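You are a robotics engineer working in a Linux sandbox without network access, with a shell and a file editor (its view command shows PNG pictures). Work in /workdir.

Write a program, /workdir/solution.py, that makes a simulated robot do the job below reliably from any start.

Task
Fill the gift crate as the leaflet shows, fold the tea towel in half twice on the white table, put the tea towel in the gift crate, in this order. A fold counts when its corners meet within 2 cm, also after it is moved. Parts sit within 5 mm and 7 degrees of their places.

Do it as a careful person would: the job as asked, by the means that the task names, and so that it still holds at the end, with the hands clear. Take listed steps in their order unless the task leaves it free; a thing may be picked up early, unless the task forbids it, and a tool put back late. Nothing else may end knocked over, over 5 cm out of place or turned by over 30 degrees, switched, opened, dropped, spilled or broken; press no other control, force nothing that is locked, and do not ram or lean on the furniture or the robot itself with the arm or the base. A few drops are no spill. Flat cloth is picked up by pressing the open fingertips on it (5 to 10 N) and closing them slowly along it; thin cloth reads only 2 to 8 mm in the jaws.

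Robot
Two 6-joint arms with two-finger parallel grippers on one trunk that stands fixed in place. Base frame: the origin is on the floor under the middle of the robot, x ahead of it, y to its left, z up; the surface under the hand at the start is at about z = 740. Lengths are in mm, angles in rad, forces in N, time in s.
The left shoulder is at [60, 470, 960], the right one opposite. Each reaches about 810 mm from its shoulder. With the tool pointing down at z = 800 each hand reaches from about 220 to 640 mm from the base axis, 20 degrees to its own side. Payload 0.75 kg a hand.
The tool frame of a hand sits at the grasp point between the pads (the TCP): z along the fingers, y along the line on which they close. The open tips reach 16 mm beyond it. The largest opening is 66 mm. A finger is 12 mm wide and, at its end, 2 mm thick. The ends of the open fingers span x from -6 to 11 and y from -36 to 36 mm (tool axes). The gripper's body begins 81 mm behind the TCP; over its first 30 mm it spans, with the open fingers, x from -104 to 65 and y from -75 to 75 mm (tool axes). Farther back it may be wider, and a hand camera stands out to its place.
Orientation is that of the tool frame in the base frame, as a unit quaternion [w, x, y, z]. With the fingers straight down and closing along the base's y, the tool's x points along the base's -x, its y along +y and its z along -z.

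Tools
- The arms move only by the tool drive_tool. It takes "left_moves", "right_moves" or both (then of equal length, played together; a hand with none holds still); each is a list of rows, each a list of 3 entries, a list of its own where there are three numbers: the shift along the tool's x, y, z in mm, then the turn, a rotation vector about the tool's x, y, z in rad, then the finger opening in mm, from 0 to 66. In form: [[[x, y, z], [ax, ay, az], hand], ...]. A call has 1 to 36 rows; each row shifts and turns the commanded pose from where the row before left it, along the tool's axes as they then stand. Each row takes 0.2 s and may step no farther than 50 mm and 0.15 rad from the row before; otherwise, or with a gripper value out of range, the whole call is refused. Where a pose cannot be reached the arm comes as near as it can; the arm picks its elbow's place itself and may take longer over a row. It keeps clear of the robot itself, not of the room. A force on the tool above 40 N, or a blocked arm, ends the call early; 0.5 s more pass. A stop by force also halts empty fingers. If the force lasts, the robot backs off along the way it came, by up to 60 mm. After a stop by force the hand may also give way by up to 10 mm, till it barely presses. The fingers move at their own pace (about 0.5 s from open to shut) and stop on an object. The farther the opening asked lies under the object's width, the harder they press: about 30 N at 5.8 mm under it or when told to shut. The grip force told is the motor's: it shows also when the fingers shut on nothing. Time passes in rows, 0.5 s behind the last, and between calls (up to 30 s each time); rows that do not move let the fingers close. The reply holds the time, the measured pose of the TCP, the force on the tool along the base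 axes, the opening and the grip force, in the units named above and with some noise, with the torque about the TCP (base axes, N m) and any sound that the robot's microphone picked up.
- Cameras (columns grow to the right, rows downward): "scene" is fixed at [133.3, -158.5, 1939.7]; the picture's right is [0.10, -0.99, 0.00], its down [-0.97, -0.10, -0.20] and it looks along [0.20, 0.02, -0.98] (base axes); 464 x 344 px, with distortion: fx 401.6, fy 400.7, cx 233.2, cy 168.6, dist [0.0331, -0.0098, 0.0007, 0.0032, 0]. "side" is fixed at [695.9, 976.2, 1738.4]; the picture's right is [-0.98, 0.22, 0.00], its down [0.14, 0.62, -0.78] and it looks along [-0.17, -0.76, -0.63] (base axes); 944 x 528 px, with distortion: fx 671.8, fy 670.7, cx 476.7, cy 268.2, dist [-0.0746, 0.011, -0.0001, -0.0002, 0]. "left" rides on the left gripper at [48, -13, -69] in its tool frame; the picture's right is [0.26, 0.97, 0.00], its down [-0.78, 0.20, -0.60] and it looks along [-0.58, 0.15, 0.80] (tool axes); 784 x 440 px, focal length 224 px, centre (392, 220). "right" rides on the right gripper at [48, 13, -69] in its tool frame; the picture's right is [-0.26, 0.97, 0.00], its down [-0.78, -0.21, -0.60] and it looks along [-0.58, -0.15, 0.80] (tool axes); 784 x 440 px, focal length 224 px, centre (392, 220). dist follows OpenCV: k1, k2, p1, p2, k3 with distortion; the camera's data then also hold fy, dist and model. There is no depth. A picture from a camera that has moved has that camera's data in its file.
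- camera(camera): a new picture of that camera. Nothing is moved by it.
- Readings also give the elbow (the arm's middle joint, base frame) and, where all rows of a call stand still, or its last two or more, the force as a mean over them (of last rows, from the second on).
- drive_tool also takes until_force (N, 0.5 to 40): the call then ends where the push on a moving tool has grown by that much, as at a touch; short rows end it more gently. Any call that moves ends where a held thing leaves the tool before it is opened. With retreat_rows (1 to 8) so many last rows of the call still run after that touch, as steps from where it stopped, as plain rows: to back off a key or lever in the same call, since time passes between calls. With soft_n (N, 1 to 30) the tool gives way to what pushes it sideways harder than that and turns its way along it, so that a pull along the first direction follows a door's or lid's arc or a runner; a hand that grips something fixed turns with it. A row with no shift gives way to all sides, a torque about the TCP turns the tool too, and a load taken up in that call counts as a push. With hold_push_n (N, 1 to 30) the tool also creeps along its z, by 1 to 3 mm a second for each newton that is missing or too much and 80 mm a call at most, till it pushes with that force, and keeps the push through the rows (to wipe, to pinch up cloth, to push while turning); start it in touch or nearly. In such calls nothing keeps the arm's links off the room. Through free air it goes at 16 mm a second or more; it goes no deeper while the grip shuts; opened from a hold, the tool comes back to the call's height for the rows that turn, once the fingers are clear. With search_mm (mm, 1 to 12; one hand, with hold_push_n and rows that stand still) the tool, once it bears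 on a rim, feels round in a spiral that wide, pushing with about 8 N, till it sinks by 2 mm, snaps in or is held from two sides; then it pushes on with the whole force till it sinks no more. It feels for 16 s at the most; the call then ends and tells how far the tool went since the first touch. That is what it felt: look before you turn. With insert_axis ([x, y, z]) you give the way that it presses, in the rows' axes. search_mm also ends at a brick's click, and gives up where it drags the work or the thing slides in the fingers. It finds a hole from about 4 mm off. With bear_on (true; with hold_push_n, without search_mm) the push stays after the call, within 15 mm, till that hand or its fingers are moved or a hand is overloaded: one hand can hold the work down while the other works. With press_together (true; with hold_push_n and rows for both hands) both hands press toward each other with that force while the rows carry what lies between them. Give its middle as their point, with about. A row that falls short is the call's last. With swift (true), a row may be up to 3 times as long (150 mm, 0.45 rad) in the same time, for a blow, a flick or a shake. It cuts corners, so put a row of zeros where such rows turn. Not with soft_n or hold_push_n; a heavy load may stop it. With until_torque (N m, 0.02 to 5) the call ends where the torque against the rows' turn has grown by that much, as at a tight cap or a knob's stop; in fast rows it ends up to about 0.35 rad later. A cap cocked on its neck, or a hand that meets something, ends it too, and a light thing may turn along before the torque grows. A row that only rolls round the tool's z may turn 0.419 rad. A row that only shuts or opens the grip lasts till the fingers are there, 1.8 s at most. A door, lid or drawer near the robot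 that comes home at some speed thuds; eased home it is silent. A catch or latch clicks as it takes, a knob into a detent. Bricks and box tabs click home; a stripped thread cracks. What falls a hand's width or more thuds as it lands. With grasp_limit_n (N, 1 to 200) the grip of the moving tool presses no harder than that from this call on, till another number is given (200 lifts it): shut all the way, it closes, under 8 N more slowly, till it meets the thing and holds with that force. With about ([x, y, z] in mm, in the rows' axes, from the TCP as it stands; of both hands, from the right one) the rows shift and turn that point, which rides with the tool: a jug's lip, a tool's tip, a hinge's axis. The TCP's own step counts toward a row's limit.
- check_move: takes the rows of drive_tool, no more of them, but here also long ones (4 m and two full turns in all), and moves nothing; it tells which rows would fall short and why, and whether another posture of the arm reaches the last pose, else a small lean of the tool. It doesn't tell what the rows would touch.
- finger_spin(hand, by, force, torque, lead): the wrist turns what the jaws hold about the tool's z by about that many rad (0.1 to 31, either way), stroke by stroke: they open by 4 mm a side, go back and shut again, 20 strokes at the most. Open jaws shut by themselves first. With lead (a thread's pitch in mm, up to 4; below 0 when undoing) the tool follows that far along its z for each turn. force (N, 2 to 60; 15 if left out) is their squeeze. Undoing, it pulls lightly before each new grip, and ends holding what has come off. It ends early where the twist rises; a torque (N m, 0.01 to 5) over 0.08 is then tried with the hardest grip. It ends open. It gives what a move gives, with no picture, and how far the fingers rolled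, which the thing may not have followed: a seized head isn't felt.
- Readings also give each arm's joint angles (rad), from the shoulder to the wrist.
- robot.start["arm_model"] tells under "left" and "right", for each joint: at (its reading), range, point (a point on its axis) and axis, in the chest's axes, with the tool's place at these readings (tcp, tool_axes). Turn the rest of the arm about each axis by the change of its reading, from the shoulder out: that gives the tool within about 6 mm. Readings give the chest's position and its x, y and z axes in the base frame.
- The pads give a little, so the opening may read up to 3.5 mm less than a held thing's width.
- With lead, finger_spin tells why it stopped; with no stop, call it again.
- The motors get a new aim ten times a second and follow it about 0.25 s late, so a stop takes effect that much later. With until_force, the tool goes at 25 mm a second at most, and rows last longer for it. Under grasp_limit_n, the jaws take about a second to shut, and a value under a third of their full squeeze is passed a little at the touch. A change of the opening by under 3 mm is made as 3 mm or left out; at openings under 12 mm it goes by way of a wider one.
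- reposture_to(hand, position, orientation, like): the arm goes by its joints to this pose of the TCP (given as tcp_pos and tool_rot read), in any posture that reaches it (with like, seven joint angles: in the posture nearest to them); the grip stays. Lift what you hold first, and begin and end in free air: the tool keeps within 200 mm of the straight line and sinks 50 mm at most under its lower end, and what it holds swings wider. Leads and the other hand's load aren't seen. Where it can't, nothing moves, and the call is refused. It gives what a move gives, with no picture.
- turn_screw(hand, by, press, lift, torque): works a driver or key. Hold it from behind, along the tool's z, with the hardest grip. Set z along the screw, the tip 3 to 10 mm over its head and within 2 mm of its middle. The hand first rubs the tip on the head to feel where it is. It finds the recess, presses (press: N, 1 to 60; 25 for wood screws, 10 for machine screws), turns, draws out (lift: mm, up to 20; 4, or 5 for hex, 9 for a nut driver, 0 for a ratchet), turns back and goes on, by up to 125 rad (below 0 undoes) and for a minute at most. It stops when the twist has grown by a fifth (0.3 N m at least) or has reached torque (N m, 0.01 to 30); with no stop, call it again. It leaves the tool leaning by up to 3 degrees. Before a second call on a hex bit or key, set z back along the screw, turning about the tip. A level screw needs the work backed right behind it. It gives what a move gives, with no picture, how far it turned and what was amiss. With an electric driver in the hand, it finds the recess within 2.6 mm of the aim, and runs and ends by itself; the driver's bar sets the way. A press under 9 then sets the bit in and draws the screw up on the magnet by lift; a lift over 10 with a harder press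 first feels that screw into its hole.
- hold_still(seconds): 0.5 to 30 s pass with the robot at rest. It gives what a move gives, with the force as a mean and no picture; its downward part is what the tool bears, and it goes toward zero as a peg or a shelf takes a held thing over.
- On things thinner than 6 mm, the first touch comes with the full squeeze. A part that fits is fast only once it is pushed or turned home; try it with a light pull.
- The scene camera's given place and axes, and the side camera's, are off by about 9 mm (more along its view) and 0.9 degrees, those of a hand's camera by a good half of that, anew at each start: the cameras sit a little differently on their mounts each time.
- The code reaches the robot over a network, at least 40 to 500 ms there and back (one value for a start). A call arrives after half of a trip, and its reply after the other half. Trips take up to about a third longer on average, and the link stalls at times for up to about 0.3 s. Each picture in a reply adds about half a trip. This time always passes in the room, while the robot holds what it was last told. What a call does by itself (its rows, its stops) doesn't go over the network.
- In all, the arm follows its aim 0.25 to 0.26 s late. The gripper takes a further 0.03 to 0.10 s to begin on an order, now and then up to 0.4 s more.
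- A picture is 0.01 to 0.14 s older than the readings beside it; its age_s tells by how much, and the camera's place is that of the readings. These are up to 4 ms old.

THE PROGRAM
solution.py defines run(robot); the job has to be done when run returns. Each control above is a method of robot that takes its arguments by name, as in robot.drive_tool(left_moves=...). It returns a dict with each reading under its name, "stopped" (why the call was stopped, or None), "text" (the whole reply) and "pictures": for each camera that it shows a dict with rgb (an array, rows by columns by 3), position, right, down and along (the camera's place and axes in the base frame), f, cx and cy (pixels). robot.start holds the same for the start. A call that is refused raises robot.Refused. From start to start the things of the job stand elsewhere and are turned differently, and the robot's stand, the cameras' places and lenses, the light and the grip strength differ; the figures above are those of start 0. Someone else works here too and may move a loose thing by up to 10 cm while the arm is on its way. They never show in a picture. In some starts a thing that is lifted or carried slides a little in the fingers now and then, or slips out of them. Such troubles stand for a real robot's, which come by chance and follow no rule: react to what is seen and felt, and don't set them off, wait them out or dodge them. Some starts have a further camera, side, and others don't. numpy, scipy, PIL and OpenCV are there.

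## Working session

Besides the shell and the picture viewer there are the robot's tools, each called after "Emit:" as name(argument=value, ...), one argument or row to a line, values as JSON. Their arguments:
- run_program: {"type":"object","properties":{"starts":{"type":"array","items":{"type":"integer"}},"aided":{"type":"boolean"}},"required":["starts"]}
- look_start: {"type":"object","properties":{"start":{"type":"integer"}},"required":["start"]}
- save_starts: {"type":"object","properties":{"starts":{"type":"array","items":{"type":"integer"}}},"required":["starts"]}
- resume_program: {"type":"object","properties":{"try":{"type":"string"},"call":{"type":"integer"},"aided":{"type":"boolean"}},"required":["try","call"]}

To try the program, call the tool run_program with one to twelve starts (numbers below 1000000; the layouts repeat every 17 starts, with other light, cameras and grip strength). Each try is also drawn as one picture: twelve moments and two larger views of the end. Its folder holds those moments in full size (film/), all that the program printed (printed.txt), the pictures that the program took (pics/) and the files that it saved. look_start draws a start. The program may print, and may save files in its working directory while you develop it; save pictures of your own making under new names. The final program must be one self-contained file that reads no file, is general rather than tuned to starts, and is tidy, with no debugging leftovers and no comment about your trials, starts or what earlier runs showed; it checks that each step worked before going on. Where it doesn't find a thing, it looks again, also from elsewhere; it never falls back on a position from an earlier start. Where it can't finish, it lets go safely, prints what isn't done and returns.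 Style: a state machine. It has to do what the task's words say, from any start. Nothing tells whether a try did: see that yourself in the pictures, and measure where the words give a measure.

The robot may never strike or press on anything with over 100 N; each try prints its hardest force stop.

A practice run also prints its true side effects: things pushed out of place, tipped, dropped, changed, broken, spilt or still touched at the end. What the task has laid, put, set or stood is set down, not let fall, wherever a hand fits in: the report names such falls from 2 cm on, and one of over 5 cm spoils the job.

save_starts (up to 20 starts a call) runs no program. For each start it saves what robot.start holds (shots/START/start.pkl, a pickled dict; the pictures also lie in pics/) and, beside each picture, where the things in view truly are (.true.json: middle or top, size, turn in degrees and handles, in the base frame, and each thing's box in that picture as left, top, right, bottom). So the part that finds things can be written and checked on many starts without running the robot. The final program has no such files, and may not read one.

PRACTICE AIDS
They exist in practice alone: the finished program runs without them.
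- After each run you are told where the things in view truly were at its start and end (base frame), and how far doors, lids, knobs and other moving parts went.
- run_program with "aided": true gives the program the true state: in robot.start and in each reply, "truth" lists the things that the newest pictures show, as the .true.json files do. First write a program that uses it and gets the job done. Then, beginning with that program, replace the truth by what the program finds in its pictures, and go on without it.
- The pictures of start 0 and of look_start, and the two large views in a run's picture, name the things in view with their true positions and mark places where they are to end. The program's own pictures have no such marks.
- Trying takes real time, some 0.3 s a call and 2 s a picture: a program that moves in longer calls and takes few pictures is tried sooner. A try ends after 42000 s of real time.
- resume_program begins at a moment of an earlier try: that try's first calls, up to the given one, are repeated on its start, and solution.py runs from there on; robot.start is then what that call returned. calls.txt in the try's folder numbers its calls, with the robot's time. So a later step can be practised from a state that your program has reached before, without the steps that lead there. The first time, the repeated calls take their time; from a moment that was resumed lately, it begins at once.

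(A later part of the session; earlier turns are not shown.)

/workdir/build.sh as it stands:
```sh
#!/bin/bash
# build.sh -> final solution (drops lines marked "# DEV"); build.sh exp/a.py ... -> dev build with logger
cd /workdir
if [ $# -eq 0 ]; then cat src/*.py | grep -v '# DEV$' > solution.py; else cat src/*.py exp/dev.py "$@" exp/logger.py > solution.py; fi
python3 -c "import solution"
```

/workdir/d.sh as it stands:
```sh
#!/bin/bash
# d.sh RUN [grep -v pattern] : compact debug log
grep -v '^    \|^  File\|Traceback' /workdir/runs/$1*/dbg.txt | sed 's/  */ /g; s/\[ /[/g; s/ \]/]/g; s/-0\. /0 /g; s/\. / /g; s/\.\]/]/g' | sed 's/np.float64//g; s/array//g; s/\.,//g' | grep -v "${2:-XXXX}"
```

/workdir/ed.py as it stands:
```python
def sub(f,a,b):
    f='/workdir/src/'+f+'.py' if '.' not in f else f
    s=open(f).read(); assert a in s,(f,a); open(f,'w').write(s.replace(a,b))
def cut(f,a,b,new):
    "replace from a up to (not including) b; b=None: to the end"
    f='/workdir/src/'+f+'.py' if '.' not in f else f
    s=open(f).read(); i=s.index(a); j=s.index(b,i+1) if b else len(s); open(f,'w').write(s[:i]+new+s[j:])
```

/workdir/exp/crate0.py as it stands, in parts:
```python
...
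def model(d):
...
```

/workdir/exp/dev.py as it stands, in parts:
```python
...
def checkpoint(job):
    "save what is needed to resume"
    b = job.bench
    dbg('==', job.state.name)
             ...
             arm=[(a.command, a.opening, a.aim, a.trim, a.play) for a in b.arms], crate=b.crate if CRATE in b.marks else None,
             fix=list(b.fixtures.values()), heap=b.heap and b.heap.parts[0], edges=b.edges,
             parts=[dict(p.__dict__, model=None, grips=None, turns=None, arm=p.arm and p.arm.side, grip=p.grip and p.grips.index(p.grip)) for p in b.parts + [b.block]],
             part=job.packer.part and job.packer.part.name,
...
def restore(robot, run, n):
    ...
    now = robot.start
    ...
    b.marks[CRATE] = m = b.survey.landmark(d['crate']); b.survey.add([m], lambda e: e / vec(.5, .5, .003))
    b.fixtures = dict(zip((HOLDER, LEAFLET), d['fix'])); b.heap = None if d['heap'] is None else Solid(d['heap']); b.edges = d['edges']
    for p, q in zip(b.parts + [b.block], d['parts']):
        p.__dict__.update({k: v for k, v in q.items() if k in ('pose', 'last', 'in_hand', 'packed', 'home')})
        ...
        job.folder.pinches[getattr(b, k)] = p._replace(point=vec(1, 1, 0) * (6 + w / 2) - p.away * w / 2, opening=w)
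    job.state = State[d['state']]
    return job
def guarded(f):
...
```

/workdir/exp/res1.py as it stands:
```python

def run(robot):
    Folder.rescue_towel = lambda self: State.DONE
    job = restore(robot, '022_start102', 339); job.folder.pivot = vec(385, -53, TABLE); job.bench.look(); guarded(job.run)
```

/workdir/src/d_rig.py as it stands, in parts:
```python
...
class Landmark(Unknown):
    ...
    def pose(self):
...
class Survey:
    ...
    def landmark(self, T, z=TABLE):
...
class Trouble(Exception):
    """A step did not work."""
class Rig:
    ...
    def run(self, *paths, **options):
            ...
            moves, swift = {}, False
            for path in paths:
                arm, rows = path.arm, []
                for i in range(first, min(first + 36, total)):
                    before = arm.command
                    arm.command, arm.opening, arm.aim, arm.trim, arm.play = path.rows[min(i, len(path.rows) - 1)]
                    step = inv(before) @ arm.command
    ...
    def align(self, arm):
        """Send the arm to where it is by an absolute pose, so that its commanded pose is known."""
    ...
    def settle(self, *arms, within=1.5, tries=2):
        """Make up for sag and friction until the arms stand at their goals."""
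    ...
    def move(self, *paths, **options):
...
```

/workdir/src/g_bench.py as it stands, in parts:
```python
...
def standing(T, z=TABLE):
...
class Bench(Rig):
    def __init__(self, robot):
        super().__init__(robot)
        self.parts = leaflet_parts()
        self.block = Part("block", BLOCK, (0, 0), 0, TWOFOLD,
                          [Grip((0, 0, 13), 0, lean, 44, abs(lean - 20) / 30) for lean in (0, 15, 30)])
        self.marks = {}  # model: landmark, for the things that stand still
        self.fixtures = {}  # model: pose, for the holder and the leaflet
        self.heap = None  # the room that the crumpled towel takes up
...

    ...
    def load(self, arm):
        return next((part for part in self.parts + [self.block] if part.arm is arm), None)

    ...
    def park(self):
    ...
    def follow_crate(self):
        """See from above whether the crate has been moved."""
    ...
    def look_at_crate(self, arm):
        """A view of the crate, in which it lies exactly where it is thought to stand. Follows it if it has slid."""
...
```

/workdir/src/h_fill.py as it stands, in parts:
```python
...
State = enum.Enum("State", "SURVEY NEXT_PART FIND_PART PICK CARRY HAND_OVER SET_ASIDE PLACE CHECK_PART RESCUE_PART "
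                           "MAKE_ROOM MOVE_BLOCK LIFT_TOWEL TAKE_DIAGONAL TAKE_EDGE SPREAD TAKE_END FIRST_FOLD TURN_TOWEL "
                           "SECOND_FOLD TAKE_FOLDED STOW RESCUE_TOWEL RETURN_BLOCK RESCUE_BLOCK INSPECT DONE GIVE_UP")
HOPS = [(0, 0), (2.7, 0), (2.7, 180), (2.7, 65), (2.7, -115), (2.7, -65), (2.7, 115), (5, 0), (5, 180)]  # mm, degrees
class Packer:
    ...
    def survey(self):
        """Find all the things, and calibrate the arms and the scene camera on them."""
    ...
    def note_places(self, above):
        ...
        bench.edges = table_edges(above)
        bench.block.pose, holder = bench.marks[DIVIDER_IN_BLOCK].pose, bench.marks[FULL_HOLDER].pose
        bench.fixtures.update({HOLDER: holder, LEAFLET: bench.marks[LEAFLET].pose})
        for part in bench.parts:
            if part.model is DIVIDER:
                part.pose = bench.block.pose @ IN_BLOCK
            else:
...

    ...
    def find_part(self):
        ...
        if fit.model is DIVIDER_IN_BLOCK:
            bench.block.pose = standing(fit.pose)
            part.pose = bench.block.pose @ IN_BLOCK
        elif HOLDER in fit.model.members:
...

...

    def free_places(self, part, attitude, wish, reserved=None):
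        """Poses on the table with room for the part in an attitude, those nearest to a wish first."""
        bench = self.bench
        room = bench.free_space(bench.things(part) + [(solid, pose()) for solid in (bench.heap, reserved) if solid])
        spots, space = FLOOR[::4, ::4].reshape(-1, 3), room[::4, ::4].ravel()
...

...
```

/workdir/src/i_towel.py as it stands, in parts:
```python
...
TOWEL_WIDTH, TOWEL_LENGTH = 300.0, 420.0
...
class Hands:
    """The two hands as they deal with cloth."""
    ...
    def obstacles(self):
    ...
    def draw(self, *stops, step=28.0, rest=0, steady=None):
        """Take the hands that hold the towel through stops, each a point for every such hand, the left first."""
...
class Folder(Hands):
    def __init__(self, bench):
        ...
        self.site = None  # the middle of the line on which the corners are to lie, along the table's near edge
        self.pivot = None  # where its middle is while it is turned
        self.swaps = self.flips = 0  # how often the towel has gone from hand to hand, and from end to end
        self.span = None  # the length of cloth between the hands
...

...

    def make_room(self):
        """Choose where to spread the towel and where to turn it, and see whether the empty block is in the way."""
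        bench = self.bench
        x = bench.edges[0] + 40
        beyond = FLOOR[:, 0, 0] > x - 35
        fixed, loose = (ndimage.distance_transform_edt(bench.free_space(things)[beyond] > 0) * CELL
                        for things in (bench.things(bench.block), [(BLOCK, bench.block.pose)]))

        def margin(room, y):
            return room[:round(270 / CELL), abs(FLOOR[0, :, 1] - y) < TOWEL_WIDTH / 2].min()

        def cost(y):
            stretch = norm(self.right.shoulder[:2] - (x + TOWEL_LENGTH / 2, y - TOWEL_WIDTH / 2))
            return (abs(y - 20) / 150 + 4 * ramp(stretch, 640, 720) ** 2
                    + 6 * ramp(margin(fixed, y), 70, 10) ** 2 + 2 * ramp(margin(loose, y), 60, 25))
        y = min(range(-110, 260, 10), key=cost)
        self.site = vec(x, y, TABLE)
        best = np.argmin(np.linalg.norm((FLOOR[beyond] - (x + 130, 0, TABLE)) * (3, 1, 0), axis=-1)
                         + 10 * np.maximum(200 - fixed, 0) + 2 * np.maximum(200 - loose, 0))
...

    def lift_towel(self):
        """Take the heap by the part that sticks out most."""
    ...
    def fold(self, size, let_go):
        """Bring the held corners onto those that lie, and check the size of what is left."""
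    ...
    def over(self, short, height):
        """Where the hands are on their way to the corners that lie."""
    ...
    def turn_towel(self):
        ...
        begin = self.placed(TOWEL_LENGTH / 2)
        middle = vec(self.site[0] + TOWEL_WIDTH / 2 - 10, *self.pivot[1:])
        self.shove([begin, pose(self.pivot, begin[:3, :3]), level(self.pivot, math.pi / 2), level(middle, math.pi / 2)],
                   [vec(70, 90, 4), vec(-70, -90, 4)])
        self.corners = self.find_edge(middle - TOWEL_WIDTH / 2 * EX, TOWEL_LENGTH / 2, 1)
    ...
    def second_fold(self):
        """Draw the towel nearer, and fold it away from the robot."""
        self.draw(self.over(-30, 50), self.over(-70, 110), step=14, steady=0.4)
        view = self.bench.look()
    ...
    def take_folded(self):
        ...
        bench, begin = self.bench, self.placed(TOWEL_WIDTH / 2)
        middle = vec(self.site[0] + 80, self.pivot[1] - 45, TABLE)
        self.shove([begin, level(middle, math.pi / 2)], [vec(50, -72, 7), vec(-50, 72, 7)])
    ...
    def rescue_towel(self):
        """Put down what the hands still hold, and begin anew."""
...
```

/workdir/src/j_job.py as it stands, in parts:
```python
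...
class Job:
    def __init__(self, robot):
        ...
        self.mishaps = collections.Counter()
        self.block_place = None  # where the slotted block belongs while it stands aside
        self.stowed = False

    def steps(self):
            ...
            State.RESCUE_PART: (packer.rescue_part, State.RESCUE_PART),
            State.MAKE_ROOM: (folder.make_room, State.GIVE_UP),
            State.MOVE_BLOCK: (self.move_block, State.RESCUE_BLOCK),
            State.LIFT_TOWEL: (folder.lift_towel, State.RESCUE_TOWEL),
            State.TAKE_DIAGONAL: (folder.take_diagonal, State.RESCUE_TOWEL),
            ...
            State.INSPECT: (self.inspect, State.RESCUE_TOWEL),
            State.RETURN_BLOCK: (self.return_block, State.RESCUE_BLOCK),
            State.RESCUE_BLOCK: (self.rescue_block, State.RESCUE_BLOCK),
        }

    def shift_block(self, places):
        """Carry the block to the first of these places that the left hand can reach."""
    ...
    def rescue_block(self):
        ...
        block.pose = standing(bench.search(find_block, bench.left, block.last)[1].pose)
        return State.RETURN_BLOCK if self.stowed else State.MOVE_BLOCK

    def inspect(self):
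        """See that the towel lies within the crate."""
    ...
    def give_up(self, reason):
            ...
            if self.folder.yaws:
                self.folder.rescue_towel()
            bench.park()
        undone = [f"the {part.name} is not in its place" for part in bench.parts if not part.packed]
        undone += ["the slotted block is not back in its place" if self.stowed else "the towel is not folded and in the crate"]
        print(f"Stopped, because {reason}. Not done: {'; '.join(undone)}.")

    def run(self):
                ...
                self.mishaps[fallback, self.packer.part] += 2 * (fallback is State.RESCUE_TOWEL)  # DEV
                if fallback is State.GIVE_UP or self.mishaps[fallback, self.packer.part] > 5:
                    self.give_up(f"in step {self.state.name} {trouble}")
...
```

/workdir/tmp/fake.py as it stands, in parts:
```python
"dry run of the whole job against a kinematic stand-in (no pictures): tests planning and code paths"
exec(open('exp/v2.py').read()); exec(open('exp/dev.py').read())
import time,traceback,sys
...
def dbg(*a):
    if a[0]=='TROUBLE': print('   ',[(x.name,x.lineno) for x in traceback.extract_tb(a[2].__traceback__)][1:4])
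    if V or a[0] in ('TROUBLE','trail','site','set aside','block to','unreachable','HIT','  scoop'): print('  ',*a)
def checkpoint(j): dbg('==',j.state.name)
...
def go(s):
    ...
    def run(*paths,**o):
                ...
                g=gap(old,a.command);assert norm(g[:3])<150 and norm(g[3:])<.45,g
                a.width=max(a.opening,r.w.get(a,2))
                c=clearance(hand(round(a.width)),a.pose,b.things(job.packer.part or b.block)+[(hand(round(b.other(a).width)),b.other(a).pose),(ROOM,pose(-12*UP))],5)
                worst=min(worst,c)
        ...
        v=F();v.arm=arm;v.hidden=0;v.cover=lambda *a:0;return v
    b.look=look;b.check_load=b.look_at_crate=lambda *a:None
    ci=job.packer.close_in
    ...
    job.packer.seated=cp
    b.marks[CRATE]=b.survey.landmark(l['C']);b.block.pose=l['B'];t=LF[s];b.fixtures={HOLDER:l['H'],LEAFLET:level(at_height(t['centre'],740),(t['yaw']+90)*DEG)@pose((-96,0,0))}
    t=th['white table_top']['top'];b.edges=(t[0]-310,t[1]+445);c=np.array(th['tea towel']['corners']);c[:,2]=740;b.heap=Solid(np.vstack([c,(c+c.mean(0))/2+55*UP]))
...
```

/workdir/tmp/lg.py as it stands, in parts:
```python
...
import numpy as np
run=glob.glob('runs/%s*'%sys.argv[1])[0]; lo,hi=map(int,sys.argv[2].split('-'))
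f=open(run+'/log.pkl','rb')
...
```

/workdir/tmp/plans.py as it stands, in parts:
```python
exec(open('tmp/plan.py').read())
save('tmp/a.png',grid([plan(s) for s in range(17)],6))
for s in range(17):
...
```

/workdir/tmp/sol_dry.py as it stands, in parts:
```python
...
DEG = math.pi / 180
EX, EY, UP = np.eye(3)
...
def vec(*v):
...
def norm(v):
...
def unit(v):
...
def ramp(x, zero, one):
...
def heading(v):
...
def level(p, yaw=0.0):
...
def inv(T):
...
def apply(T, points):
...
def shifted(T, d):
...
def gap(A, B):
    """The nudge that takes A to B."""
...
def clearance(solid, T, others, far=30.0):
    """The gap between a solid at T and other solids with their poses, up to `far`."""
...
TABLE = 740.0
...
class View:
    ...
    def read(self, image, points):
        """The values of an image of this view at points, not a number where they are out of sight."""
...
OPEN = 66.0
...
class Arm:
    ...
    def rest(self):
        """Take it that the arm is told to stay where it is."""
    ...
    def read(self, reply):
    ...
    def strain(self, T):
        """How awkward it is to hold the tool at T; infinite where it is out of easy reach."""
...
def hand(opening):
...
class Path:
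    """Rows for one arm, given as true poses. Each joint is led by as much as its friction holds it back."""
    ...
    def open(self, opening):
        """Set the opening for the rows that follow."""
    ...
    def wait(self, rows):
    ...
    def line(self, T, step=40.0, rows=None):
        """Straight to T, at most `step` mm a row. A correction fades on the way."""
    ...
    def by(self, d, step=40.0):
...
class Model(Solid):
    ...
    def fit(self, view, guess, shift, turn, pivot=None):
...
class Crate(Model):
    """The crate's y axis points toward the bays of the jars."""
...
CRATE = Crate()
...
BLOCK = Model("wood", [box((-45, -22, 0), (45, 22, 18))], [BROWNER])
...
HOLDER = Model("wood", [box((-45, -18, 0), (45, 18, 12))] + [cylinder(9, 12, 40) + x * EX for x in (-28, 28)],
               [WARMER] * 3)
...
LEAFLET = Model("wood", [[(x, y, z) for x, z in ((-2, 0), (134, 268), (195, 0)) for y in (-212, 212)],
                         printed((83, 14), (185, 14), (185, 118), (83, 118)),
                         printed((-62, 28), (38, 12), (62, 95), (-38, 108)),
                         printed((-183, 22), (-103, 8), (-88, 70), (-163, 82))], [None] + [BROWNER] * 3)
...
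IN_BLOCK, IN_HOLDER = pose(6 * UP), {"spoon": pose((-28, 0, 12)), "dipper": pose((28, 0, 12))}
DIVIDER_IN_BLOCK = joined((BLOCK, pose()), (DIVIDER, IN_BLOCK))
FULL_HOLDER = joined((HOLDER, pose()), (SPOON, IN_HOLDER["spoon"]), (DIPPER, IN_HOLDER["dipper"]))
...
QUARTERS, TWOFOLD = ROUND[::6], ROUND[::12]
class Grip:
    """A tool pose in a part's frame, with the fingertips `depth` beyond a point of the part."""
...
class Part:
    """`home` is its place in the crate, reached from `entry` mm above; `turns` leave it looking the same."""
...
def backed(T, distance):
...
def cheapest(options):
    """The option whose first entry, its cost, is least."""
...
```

```bash
cd /workdir; cp -r src tmp/src_044; cat > tmp/e.py <<'EOF'
from ed import *
f='src/i_towel.py'
cut(f,"    def make_room(self","    def lift_towel(",'''    def choose_site(self):
        """Choose where to fold. Gives how far the crate has to go to the right for that."""
        bench = self.bench
        x, crate = bench.edges[0] + 40, apply(bench.crate, CRATE.points)[:, 1].max()
        others = np.vstack([apply(T, model.points) for model, T in bench.fixtures.items()])[:, :2]

        def cost(y):
            room = np.linalg.norm(others - (x + 130, y), axis=1).min()
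            return abs(y) / 100 + 2 * ramp(room, 245, 195) ** 2 + 9 * ramp(room, 200, 100) + (crate > y - 215)
        y = min(range(-110, 90, 10), key=cost)
        self.site = vec(x, y, TABLE)
        dbg('site', self.site, np.linalg.norm(others - (x + 130, y), axis=1).min(), crate)  # DEV
        return crate - (y - 235) if crate > y - 215 else 0

''')
sub(f,"        self.pivot = None  # where its middle is while it is turned\n","")
sub(f,'''        middle = vec(self.site[0] + TOWEL_WIDTH / 2 - 10, *self.pivot[1:])
        self.shove([begin, pose(self.pivot, begin[:3, :3]), level(self.pivot, math.pi / 2), level(middle, math.pi / 2)],
                   [vec(70, 90, 4), vec(-70, -90, 4)])''','''        pivot, middle = self.site + 130 * EX, vec(max(self.site[0] - 5, 278) + TOWEL_WIDTH / 2, *self.site[1:])
        self.shove([begin, level(pivot, 0.4), level(pivot, 1.1), level(middle, math.pi / 2)], [vec(70, 90, 4), vec(-70, -90, 4)])''')
sub(f,"middle = vec(self.site[0] + 80, self.pivot[1] - 45, TABLE)","middle = self.site + (80, -30, 0)")
sub(f,"self.draw(self.over(-30, 50), self.over(-70, 110), step=14, steady=0.4)","self.draw(self.over(-30, 50), self.over(-75, 110), step=14, steady=0.4)")
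f='src/h_fill.py'
sub(f,"MAKE_ROOM MOVE_BLOCK LIFT","MAKE_ROOM LIFT")
sub(f,"RESCUE_TOWEL RETURN_BLOCK RESCUE_BLOCK INSPECT DONE GIVE_UP","RESCUE_TOWEL INSPECT RETURN_CRATE DONE")
sub(f,'''        bench.block.pose, holder = bench.marks[DIVIDER_IN_BLOCK].pose, bench.marks[FULL_HOLDER].pose
        bench.fixtures.update({HOLDER: holder,''','''        block, holder = bench.marks[DIVIDER_IN_BLOCK].pose, bench.marks[FULL_HOLDER].pose
        bench.fixtures.update({HOLDER: holder,''')
sub(f,"LEAFLET: bench.marks[LEAFLET].pose})","LEAFLET: bench.marks[LEAFLET].pose, BLOCK: block})")
sub(f,'''            bench.block.pose = standing(fit.pose)
            part.pose = bench.block.pose @ IN_BLOCK''','''            bench.fixtures[BLOCK] = standing(fit.pose)
            part.pose = bench.fixtures[BLOCK] @ IN_BLOCK''')
sub(f,"part.pose = bench.block.pose @ IN_BLOCK","part.pose = block @ IN_BLOCK")
sub(f,"def free_places(self, part, attitude, wish, reserved=None):","def free_places(self, part, attitude, wish):")
sub(f,"[(solid, pose()) for solid in (bench.heap, reserved) if solid])","[(bench.heap, pose())] * bool(bench.heap))")
open(f,'a').write('''
    def wall_grip(self, way):
        """The best grip on a wall, in the crate's frame, to slide the crate by `way`."""
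        bench, arm, options = self.bench, self.right, []
        for turn, yaw, lean in itertools.product(QUARTERS, (90, -90), (0, 15, 30)):
            point = apply(turn, (Crate.INNER + 4, 0, 30)) + 20 * abs(turn[0, 0]) * EY
            tool = turn @ Grip(apply(inv(turn), point), yaw, lean, 8).tool
            T, lead = bench.crate @ tool, (bench.crate @ turn)[:3, 0] @ unit(way)
            if clearance(hand(26), T, bench.obstacles()) > 3:
                options.append((arm.strain(T) + arm.strain(shifted(T, way)) - 9 * abs(lead) - lead, tool))
        return cheapest(options)[1]

    def slide_crate(self, place):
        """Take the crate by a wall and slide it to a place."""
        bench, arm = self.bench, self.right
        for _ in range(4):
            bench.follow_crate()
            way = place - bench.crate[:3, 3]
            dbg('slide', way, heading(bench.crate[:3, 0]) / DEG, LOG.truth.get('gift crate', {}).get('centre'))  # DEV
            if norm(way) < 18:
                return
            tool = self.wall_grip(way)
            bench.go(arm, backed(bench.crate @ tool, 70), OPEN)
            bench.look_at_crate(arm)
            bench.move(Path(arm).open(30).line(backed(bench.crate @ tool, 28), 25))
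            bench.settle(arm, tries=1)
            bench.move(Path(arm).line(bench.crate @ tool, 12).open(0).wait(1))
            held = arm.pose
            try:
                if 3 < arm.width < 12:
                    bench.move(Path(arm).by(way + 4 * unit(way) + 5 * UP, 9).by(-5 * UP))
            finally:
                bench.marks[CRATE] = bench.survey.landmark(shifted(bench.crate, gap(held, arm.pose)[:3]))
                bench.move(Path(arm).open(30).wait(1).by(50 * UP, 15))
        raise Trouble("the crate does not slide")
''')
f='src/g_bench.py'
cut(f,'        self.block = Part("block"','        self.marks = {}','')
sub(f,"for the holder and the leaflet","for the holder, the leaflet and the block")
sub(f,"self.parts + [self.block]","self.parts")
f='src/j_job.py'
sub(f,"        self.block_place = None  # where the slotted block belongs while it stands aside\n","        self.crate_place = None  # where the crate belongs while it stands aside\n")
sub(f,'''            State.MAKE_ROOM: (folder.make_room, State.GIVE_UP),
            State.MOVE_BLOCK: (self.move_block, State.RESCUE_BLOCK),
''','''            State.MAKE_ROOM: (self.make_room, State.MAKE_ROOM),
''')
sub(f,'''            State.RETURN_BLOCK: (self.return_block, State.RESCUE_BLOCK),
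            State.RESCUE_BLOCK: (self.rescue_block, State.RESCUE_BLOCK),
''','''            State.RETURN_CRATE: (self.return_crate, State.RETURN_CRATE),
''')
cut(f,"    def shift_block(","    def inspect(",'''    def make_room(self):
        """Slide the crate aside if the towel needs its place."""
        bench = self.bench
        bench.follow_crate()
        shift, place = self.folder.choose_site(), bench.crate[:3, 3]
        if shift:
            self.crate_place = place if self.crate_place is None else self.crate_place
            self.packer.slide_crate(place - shift * EY)
        return State.LIFT_TOWEL

    def return_crate(self):
        if self.crate_place is not None:
            self.packer.slide_crate(self.crate_place)
        self.crate_place = None
        self.bench.park()
        return State.DONE

''')
sub(f,"return State.RETURN_BLOCK","return State.RETURN_CRATE")
sub(f,'''                self.folder.rescue_towel()
            bench.park()
''','''                self.folder.rescue_towel()
        with contextlib.suppress(Trouble):
            self.return_crate()
''')
sub(f,'''        undone += ["the slotted block is not back in its place" if self.stowed else "the towel is not folded and in the crate"]
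''','''        undone += ["the towel is not folded and in the crate"] * (not self.stowed)
        undone += ["the crate is not back in its place"] * (self.crate_place is not None)
''')
sub(f,"if fallback is State.GIVE_UP or self.mishaps","if self.mishaps")
sub('src/d_rig.py','''                for path in paths:
                    self.align(path.arm)
''','''                for path in paths:
                    path.arm.rest()
                    with contextlib.suppress(self.robot.Refused):
                        self.align(path.arm)
''')
f='exp/dev.py'
sub(f,"for p in b.parts + [b.block]],","for p in b.parts],")
sub(f,"dict(zip((HOLDER, LEAFLET), d['fix']))","dict(zip((HOLDER, LEAFLET, BLOCK), d['fix'] + [d['parts'][-1]['pose']]))")
sub(f,"zip(b.parts + [b.block], d['parts'])","zip(b.parts, d['parts'])")
sub(f,"heap=b.heap and","crate_place=job.crate_place, heap=b.heap and")
sub(f,"    job.state = State[d['state']]\n","    job.state = State[d['state']]; job.crate_place = d.get('crate_place')\n")
f='tmp/fake.py'
sub(f,"job.packer.part or b.block","job.packer.part")
sub(f,"b.block.pose=l['B'];","")
sub(f,"@pose((-96,0,0))}","@pose((-96,0,0)),BLOCK:l['B']}")
sub(f,"b.check_load=b.look_at_crate=lambda *a:None","b.check_load=b.look_at_crate=b.follow_crate=lambda *a:None")
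sub(f,"a.width=max(a.opening,r.w.get(a,2))","a.width=max(a.opening,r.w.get(a,8 if job.state.name in('MAKE_ROOM','RETURN_CRATE') else 2))")
sub(f,"'set aside',","'set aside','slide',")
sub('exp/res1.py',"job.folder.pivot = vec(385, -53, TABLE); ","")
open('exp/res1.py','a').write('''
_turn = Folder.turn_towel
def turn_towel(f): f.site = vec(260, -70, TABLE); return _turn(f)
Folder.turn_towel = turn_towel
_shove = Hands.shove
def shove(f, places, spots):
    if len(places) > 2: places[1] = level(places[1][:3, 3], 0.1)
    return _shove(f, places, spots)
Hands.shove = shove
''')
EOF
PYTHONPATH=. python3 tmp/e.py; grep -n 'block' src/*.py | head -20; ./build.sh exp/res1.py; python3 tmp/fake.py -t -v 0 15| grep -v '     hit\|  off' | sed -n '/site/p;/slide/p;/FIRST_FOLD/,/DONE/p' | cut -c1-170 | grep -v 'stroked\|FOLDED\|SHOVED\|lifted\|pressed\|set '
```

```text
src/e_models.py:227:def find_block(view, low, high):
src/g_bench.py:39:        self.fixtures = {}  # model: pose, for the holder, the leaflet and the block
src/h_fill.py:48:        block, holder = bench.marks[DIVIDER_IN_BLOCK].pose, bench.marks[FULL_HOLDER].pose
src/h_fill.py:49:        bench.fixtures.update({HOLDER: holder, LEAFLET: bench.marks[LEAFLET].pose, BLOCK: block})
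src/h_fill.py:52:                part.pose = block @ IN_BLOCK
   site [ 260. -100.  740.] 233.96179403673304 -341.6990864880413
   == FIRST_FOLD
     drew [2, 2] [370.  29. 795.] [ 370. -229.  795.] | [0. 0. 0.]
     aim ('left', array([328.,  29., 743.]), -90, 14) ('right', array([ 328., -229.,  742.]), 90, 7)
     aim ('left', array([310.,  29., 743.]), -90, 14) ('right', array([ 310., -229.,  742.]), 90, 7)
     opened [ 0.  0.  0. -0.  0.  0.] [-0. -0.  0. -0. -0.  0.] [0. 0. 0.] 0
   == TURN_TOWEL
     shove 0.7038415961104034 0.38367238675294685 49.078835888340855
     aim ('left', array([318., -25., 744.]), -90, 21) ('right', array([ 318., -177.,  744.]), 101, 28)
   == SECOND_FOLD
     drew [2, 2] [243. -25. 850.] [ 243. -177.  850.] | [0. 0. 0.]
     drew [2, 2] [337. -26. 798.] [ 337. -178.  798.] | [0. 0. 0.]
     aim ('left', array([367., -26., 744.]), -90, 28) ('right', array([ 367., -178.,  744.]), 90, 21)
     aim ('left', array([385., -26., 745.]), -90, 34) ('right', array([ 385., -178.,  744.]), 79, 14)
     shove 1.1894539211582182 0.3983981025531862 23.747403440043357
     aim ('right', array([ 401., -137.,  744.]), 90, 7)
   == STOW
     drew [2] [ 311. -177. 1054.] | [0. 0. 0.]
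   HUNG 0
     drew [2] [ 468. -308.  996.] | [0. 0. 0.]
     drew [2] [ 466. -433.  866.] | [0. 0. 0.]
   HALF 0
     drew [2] [ 464. -545.  758.] | [0. 0. 0.]
   LAID 0
   STOWED [ 469.  443. -740.] 0
   == INSPECT
   inspect 1 [ 469.34  443.26 -740.  ] [ 469.34  443.26 -740.  ] [0, 0, 0, 0, 0, 0, 0]
   == RETURN_CRATE
The crate is filled, and the folded towel lies in it.
0 DONE sim 245 cpu 15
   site [260.   0. 740.] 247.34526096760368 -20.925361219674613
   slide [   0.   -214.07    0.  ] 10.0 None
   slide [0. 4. 0.] 10.0 None
   == FIRST_FOLD
     drew [2, 2] [370. 129. 795.] [ 370. -129.  795.] | [0. 0. 0.]
     aim ('left', array([328., 129., 742.]), -90, 7) ('right', array([ 328., -129.,  742.]), 90, 7)
     aim ('left', array([310., 129., 742.]), -90, 7) ('right', array([ 310., -129.,  742.]), 90, 7)
     opened [ 0. -0. -0. -0. -0. -0.] [ 0.  0.  0. -0. -0.  0.] [0. 0. 0.] 0
   == TURN_TOWEL
     shove 0.1442995595530004 0.663179388942501 60
     aim ('left', array([318.,  75., 744.]), -90, 21) ('right', array([318., -77., 744.]), 101, 28)
   == SECOND_FOLD
     drew [2, 2] [243.  75. 850.] [243. -77. 850.] | [0. 0. 0.]
     drew [2, 2] [337.  74. 798.] [337. -78. 798.] | [0. 0. 0.]
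     aim ('left', array([367.,  74., 744.]), -90, 28) ('right', array([367., -78., 744.]), 79, 21)
     aim ('left', array([385.,  74., 744.]), -90, 28) ('right', array([385., -78., 744.]), 79, 21)
     shove 0.3306232472504413 0.09547519077743784 25.481201868126405
     aim ('right', array([401., -37., 744.]), 90, 14)
   == STOW
     drew [2] [ 311.  -77. 1054.] | [0. 0. 0.]
   HUNG 0
     drew [2] [ 298. -452.  996.] | [0. 0. 0.]
     drew [2] [ 421. -430.  866.] | [0. 0. 0.]
   HALF 0
     drew [2] [ 531. -411.  758.] | [0. 0. 0.]
   LAID 0
   STOWED [-385.  467. -740.] 0
   == INSPECT
   inspect 1 [-384.75  466.98 -740.  ] [-384.75  466.98 -740.  ] [0, 0, 0, 0, 0, 0, 0]
   == RETURN_CRATE
   slide [  0.   218.07   0.  ] 10.0 None
   slide [  0.   218.07   0.  ] 10.0 None
   HIT RETURN_CRATE -19 None
   slide [ 0. -4.  0.] 10.0 None
   slide [ 0. -4.  0.] 10.0 None
The crate is filled, and the folded towel lies in it.
15 DONE sim 268 cpu 15
```

```bash
cd /workdir; PYTHONPATH=. python3 - <<'EOF'
from ed import *
s=open('src/e_models.py').read()
i=s.index("\n\ndef find_block"); print(s[i:]); open('src/e_models.py','w').write(s[:i])
EOF
./build.sh exp/res1.py; (python3 tmp/fake.py -t > tmp/dry.txt 2>&1 &)
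```

```text
def find_block(view, low, high):
    probes = np.array([[(x, y, 16), (x, 3 * y, 16)] for x in (-35, 0, 35) for y in (-12, 12)]
                      + [[(x, y, 16), (1.7 * x, y, 16)] for x in (-35, 35) for y in (-12, 12)], float)
    guesses = sweep(view, brownness(view), probes, low, high, np.arange(-90, 90, 10) * DEG, 6)
    return best_fit(view, BLOCK, guesses, (6, 6, 3), (0.02, 0.02, 0.1))
```

Emit:
resume_program(
  try="022_start102",
  call=339,
  aided=true,
)

```text
start 102: the program ran to its end; ended at 776 s after 82 calls; force stops 0; side effects: none; picture: runs/045_start102/film.png
truly, at the start (base frame, mm): gift crate middle [435.0, -477.0, 760.0], turned 89.0 degrees; crate divider middle [405.0, 265.0, 767.0], turned -156.0 degrees; rhubarb sauce jar middle [480.0, -222.0, 768.0], turned 139.0 degrees; chia jam jar middle [489.0, -75.0, 768.0], turned 174.0 degrees; maple syrup jar middle [676.0, -356.0, 768.0], turned -68.0 degrees; chutney jar middle [568.0, -186.0, 768.0], turned 53.0 degrees; jam spoon middle [516.0, 164.0, 804.0], turned -68.0 degrees; syrup dipper middle [537.0, 112.0, 800.0], turned -68.0 degrees; tea towel middle [377.0, 31.0, 761.0], its own corners [[489.0, 39.0, 741.0], [388.0, 41.0, 741.0], [265.0, -34.0, 741.0], [336.0, 56.0, 791.0]], 18% lying open; white table top [530.0, -100.0, 740.0], turned 90.0 degrees; gift crate top [465.0, -477.0, 746.0], turned -91.0 degrees; slotted block middle [405.0, 265.0, 749.0], turned -66.0 degrees
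truly, at the end (base frame, mm): gift crate middle [434.0, -483.0, 760.0], turned 90.0 degrees; crate divider middle [366.0, -484.0, 767.0], turned 90.0 degrees; rhubarb sauce jar middle [334.0, -550.0, 774.0], turned 112.0 degrees; chia jam jar middle [333.0, -496.0, 774.0], turned -5.0 degrees; maple syrup jar middle [335.0, -441.0, 774.0], turned 143.0 degrees; chutney jar middle [335.0, -385.0, 774.0], turned -21.0 degrees; jam spoon middle [347.0, -590.0, 798.0], turned 90.0 degrees; syrup dipper middle [318.0, -590.0, 795.0], turned -138.0 degrees; tea towel middle [470.0, -476.0, 752.0], its own corners [[424.0, -359.0, 762.0], [409.0, -391.0, 753.0], [391.0, -384.0, 751.0], [382.0, -384.0, 748.0]], 28% lying open; white table top [530.0, -100.0, 740.0], turned 90.0 degrees; gift crate top [464.0, -483.0, 746.0], turned -90.0 degrees
truly, parts that move: light switch rocker turns from -7 (shut) to 7 (open) degrees: 7 at the start, 7 to 7 on the way, 7 at the end
began 11:34:22
The crate is filled, and the folded towel lies in it.
ended 11:52:52 real 1111 cpu 9 sim 775.9
```

```bash
cd /workdir; ./d.sh 045 ' off \|route' | cut -c1-260; cat tmp/dry.txt | cut -c1-200 | grep -v 'HIT.* -[4-9] \|The crate is\|slide'
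```

```text
[1 624s] == FIRST_FOLD
[2 628s] drew [2.0, 1.4] [376 158 800] [354 -80 803] | [252 -100 741] [272 192 746] [363 175 781] [343 -96 783]
[2 628s] aim ('left', ([331 164 742]), -93, 7) ('right', ([311 -82 743]), 87, 14)
[4 630s] corner left True [272 190] -46 0 true [0 2 6]
[5 630s] corner right True [255 -102] 41 4 true [-3 2 1]
[5 630s] aim ('left', ([313 163 742]), -93, 7) ('right', ([292 -83 743]), 87, 14)
[10 637s] opened [6.9 -2.3 4.2 -0.7 -0.5 0.2] [4.6 2.5 3.7 0.6 -0.5 -0.1] [251 -99 741] [278 192 745] [275 187 744] [256 -87 742] [13, 5, 292, 274, 287, 279]
[15 643s] FOLDED [212.2109375, 303.9070129394531] [250 -99 741] [275 193 744] [271 187 743] [253 -100 744] [4, 7, 293, 287, 286, 293]
[15 643s] == TURN_TOWEL
[15 643s] shove 0.3 0.14 60
[21 663s] SHOVED [563 -182 741] [269 -161 744] [276 -166 742] [564 -179 744] [4, 8, 294, 288, 287, 295]
[23 665s] corner left True [288 37] -50 8 true [-19 -198 4]
[25 667s] corner right True [275 -166] 43 4 true [1 0 2]
[25 667s] aim ('left', ([326 4 744]), -94, 28) ('right', ([316 -141 744]), 98, 21)
[30 678s] pressed (7.8, 11.9, ([-8 -5 -1]), 11) (2.4, 32.0, ([-4 3 -0]), 11) [553 -183 741] [307 -151 760] [308 -152 771] [557 -179 744]
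[33 681s] lifted [4.0, 2.2] [553 -183 741] [311 -150 799] [313 -158 801] [557 -179 744]
[33 681s] == SECOND_FOLD
[34 685s] drew [4.0, 2.2] [250 11 848] [242 -137 850] | [436 -187 741] [237 -146 876] [239 -154 878] [441 -183 744]
[35 685s] corner None True [471 18] -142 5 true [-30 -201 4]
[35 685s] corner None True [440 -187] 123 8 true [-4 0 1]
[36 689s] drew [4.0, 2.2] [378 2 799] [356 -145 798] | [434 -187 741] [352 -156 824] [353 -164 826] [439 -183 744]
[36 689s] aim ('left', ([409 -3 745]), -98, 34) ('right', ([387 -150 744]), 70, 14)
[38 691s] corner left True [479 17] -143 4 true [-39 -200 3]
[39 691s] corner right True [441 -190] 116 10 true [-7 3 1]
[39 691s] aim ('left', ([435 -5 745]), -89, 34) ('right', ([407 -155 744]), 68, 14)
[43 694s] set [1.9 -1.2 0.9 -0.2 0 0.4] [0.5 0.1 -0.4 0.2 0.1 -0.1] [433 -188 741] [397 -163 775] [396 -171 779] [442 -185 743] [9, 9, 55, 60, 55, 59]
[46 697s] stroked [433 -188 741] [428 -179 752] [430 -186 749] [442 -186 743] [9, 7, 15, 13, 8, 18]
[49 703s] stroked [438 -187 741] [436 -178 747] [437 -185 746] [447 -185 744] [9, 7, 11, 10, 5, 13]
[51 707s] FOLDED [156.09239196777344, 209.35174560546875] [438 -187 741] [436 -178 747] [437 -185 746] [447 -185 744] [9, 7, 11, 10, 5, 13]
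[51 707s] == TAKE_FOLDED
[51 707s] shove 0.6 0.1 29.72
[56 724s] SHOVED [238 -177 741] [244 -171 747] [240 -175 745] [242 -185 744] [9, 6, 10, 10, 4, 14]
[58 726s] corner left True [446 -28] -134 5 true [-202 -143 7]
[60 728s] corner right True [454 -176] 135 6 true [-210 5 7]
[61 732s] aim ('right', ([406 -110 744]), 93, 7)
[65 741s] pressed (5.2, 21.9, ([9 -1 0]), 9) [244 -176 741] [254 -170 747] [245 -174 746] [247 -184 744]
[67 744s] lifted [4.4] [238 -175 741] [249 -169 747] [240 -173 746] [242 -183 744]
[67 744s] == STOW
[68 749s] drew [4.4] [316 -151 1057] | [317 -168 847] [308 -188 888] [302 -206 879] [326 -210 875]
[70 752s] HUNG [50, 20, 48, 26, 53, 32]
[71 758s] drew [4.0] [470 -313 999] | [441 -322 787] [424 -306 830] [408 -297 819] [398 -320 816]
[73 762s] drew [4.0] [471 -434 869] | [436 -317 741] [421 -324 758] [403 -324 746] [397 -349 741]
[74 762s] HALF [50, 20, 24, 27, 33, 37]
[75 766s] drew [4.0] [474 -544 760] | [424 -359 762] [409 -391 753] [391 -384 751] [382 -384 748]
[76 766s] LAID [50, 19, 36, 9, 42, 28]
[79 771s] STOWED [123 16 22] [91 31 13] [99 49 11] [99 58 8] [50, 19, 36, 9, 42, 28]
[79 771s] == INSPECT
[81 774s] inspect 3468 [-101.62 -122.24 20] [123 51.92 20] [([-1 0 0 0 0]), ([0.8, 1 , -0.5, 22 , 0]), ([0.2, 2 , -0.5, 85 , 0]), ([0.8, 0 , -0.5, 53 , 0]), ([1.8, 0 , -0.5, 69 , 0]), ([1 , 0.5, 0.1, 0 , 0]), ([1 , 0.5, 0.5, -48 , 0])]
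[81 774s] == RETURN_CRATE
   site [ 260. -100.  740.] 233.96179403673304 -341.6990864880413
0 DONE sim 245 cpu 11
   site [310.   0. 740.] 241.04517787704813 -94.22158969733016
1 DONE sim 268 cpu 10
   site [310.   0. 740.] 232.0092047982388 -194.43938694502762
2 DONE sim 263 cpu 11
   site [310.   0. 740.] 230.08355004215318 -220.69908648804127
3 DONE sim 241 cpu 12
   site [260.   0. 740.] 228.63740557476405 -130.22158969733016
4 DONE sim 264 cpu 13
   site [260.   0. 740.] 251.03740314498512 -42.82630230142172
5 DONE sim 269 cpu 13
   site [310.  20. 740.] 248.00861096161785 -200.36534668857013
6 DONE sim 240 cpu 13
   site [310.   0. 740.] 171.04677722775136 -73.82630230142175
7 DONE sim 265 cpu 13
   site [260.   0. 740.] 237.12513973109267 -165.25411422364186
8 DONE sim 262 cpu 15
   site [260.  10. 740.] 231.62673889284247 -206.78432442968247
9 DONE sim 241 cpu 13
   site [260.   0. 740.] 251.96384446620905 -230.9143913683593
10 DONE sim 241 cpu 14
   site [310.   0. 740.] 245.00090702779949 -59.43938694502759
11 DONE sim 267 cpu 14
   site [260.   0. 740.] 215.81409928658073 -119.04637030747472
12 DONE sim 263 cpu 14
   site [260.  60. 740.] 251.00149623281354 -159.69908648804127
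13 DONE sim 241 cpu 16
   site [310.  10. 740.] 244.70349886941756 -209.69908648804125
14 DONE sim 241 cpu 14
   site [260.   0. 740.] 247.34526096760368 -20.925361219674613
   HIT RETURN_CRATE -19 None
15 DONE sim 268 cpu 11
   site [260. -20. 740.] 235.7142001057596 -144.69908648804125
16 DONE sim 266 cpu 11
```

```bash
cd /workdir; python3 show.py 045_start102 3 0.62 33-33 43-43 49-49 58-82
```

```text
(no output)
```

```bash
cd /workdir; cat > tmp/pick.py <<'EOF'
"pick.py RUNPREFIX ncols scale n n n ... -> tmp/a.png"
import cv2,numpy as np,glob,sys
run=glob.glob('runs/%s*'%sys.argv[1])[0];nc=int(sys.argv[2]);k=float(sys.argv[3]);a=[]
for n in sys.argv[4:]:
    if '_' in n: run=glob.glob('runs/%s*'%n)[0];continue
    lo,hi=(list(map(int,n.split('-')))*2)[:2] if '-' not in n else map(int,n.split('-'))
    for i in range(lo,hi+1):
        for fn in glob.glob(run+'/im/%03d_*.png'%i):
            x=cv2.imread(fn);s=min(784*k/x.shape[1],440*k/x.shape[0]);x=cv2.resize(x,None,fx=s,fy=s,interpolation=cv2.INTER_AREA)
            t=np.zeros((int(440*k)+1,int(784*k)+1,3),np.uint8);t[:x.shape[0],:x.shape[1]]=x
            cv2.putText(t,run.split('start')[-1]+':'+fn.split('/')[-1][:-4],(3,14),0,.5,(0,255,255),1);a.append(t)
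while len(a)%nc:a.append(a[0]*0)
cv2.imwrite('tmp/a.png',np.vstack([np.hstack(a[i:i+nc]) for i in range(0,len(a),nc)]))
EOF
python3 tmp/pick.py 045 3 0.66 33 43 49 58-79
```

```text
(no output)
```

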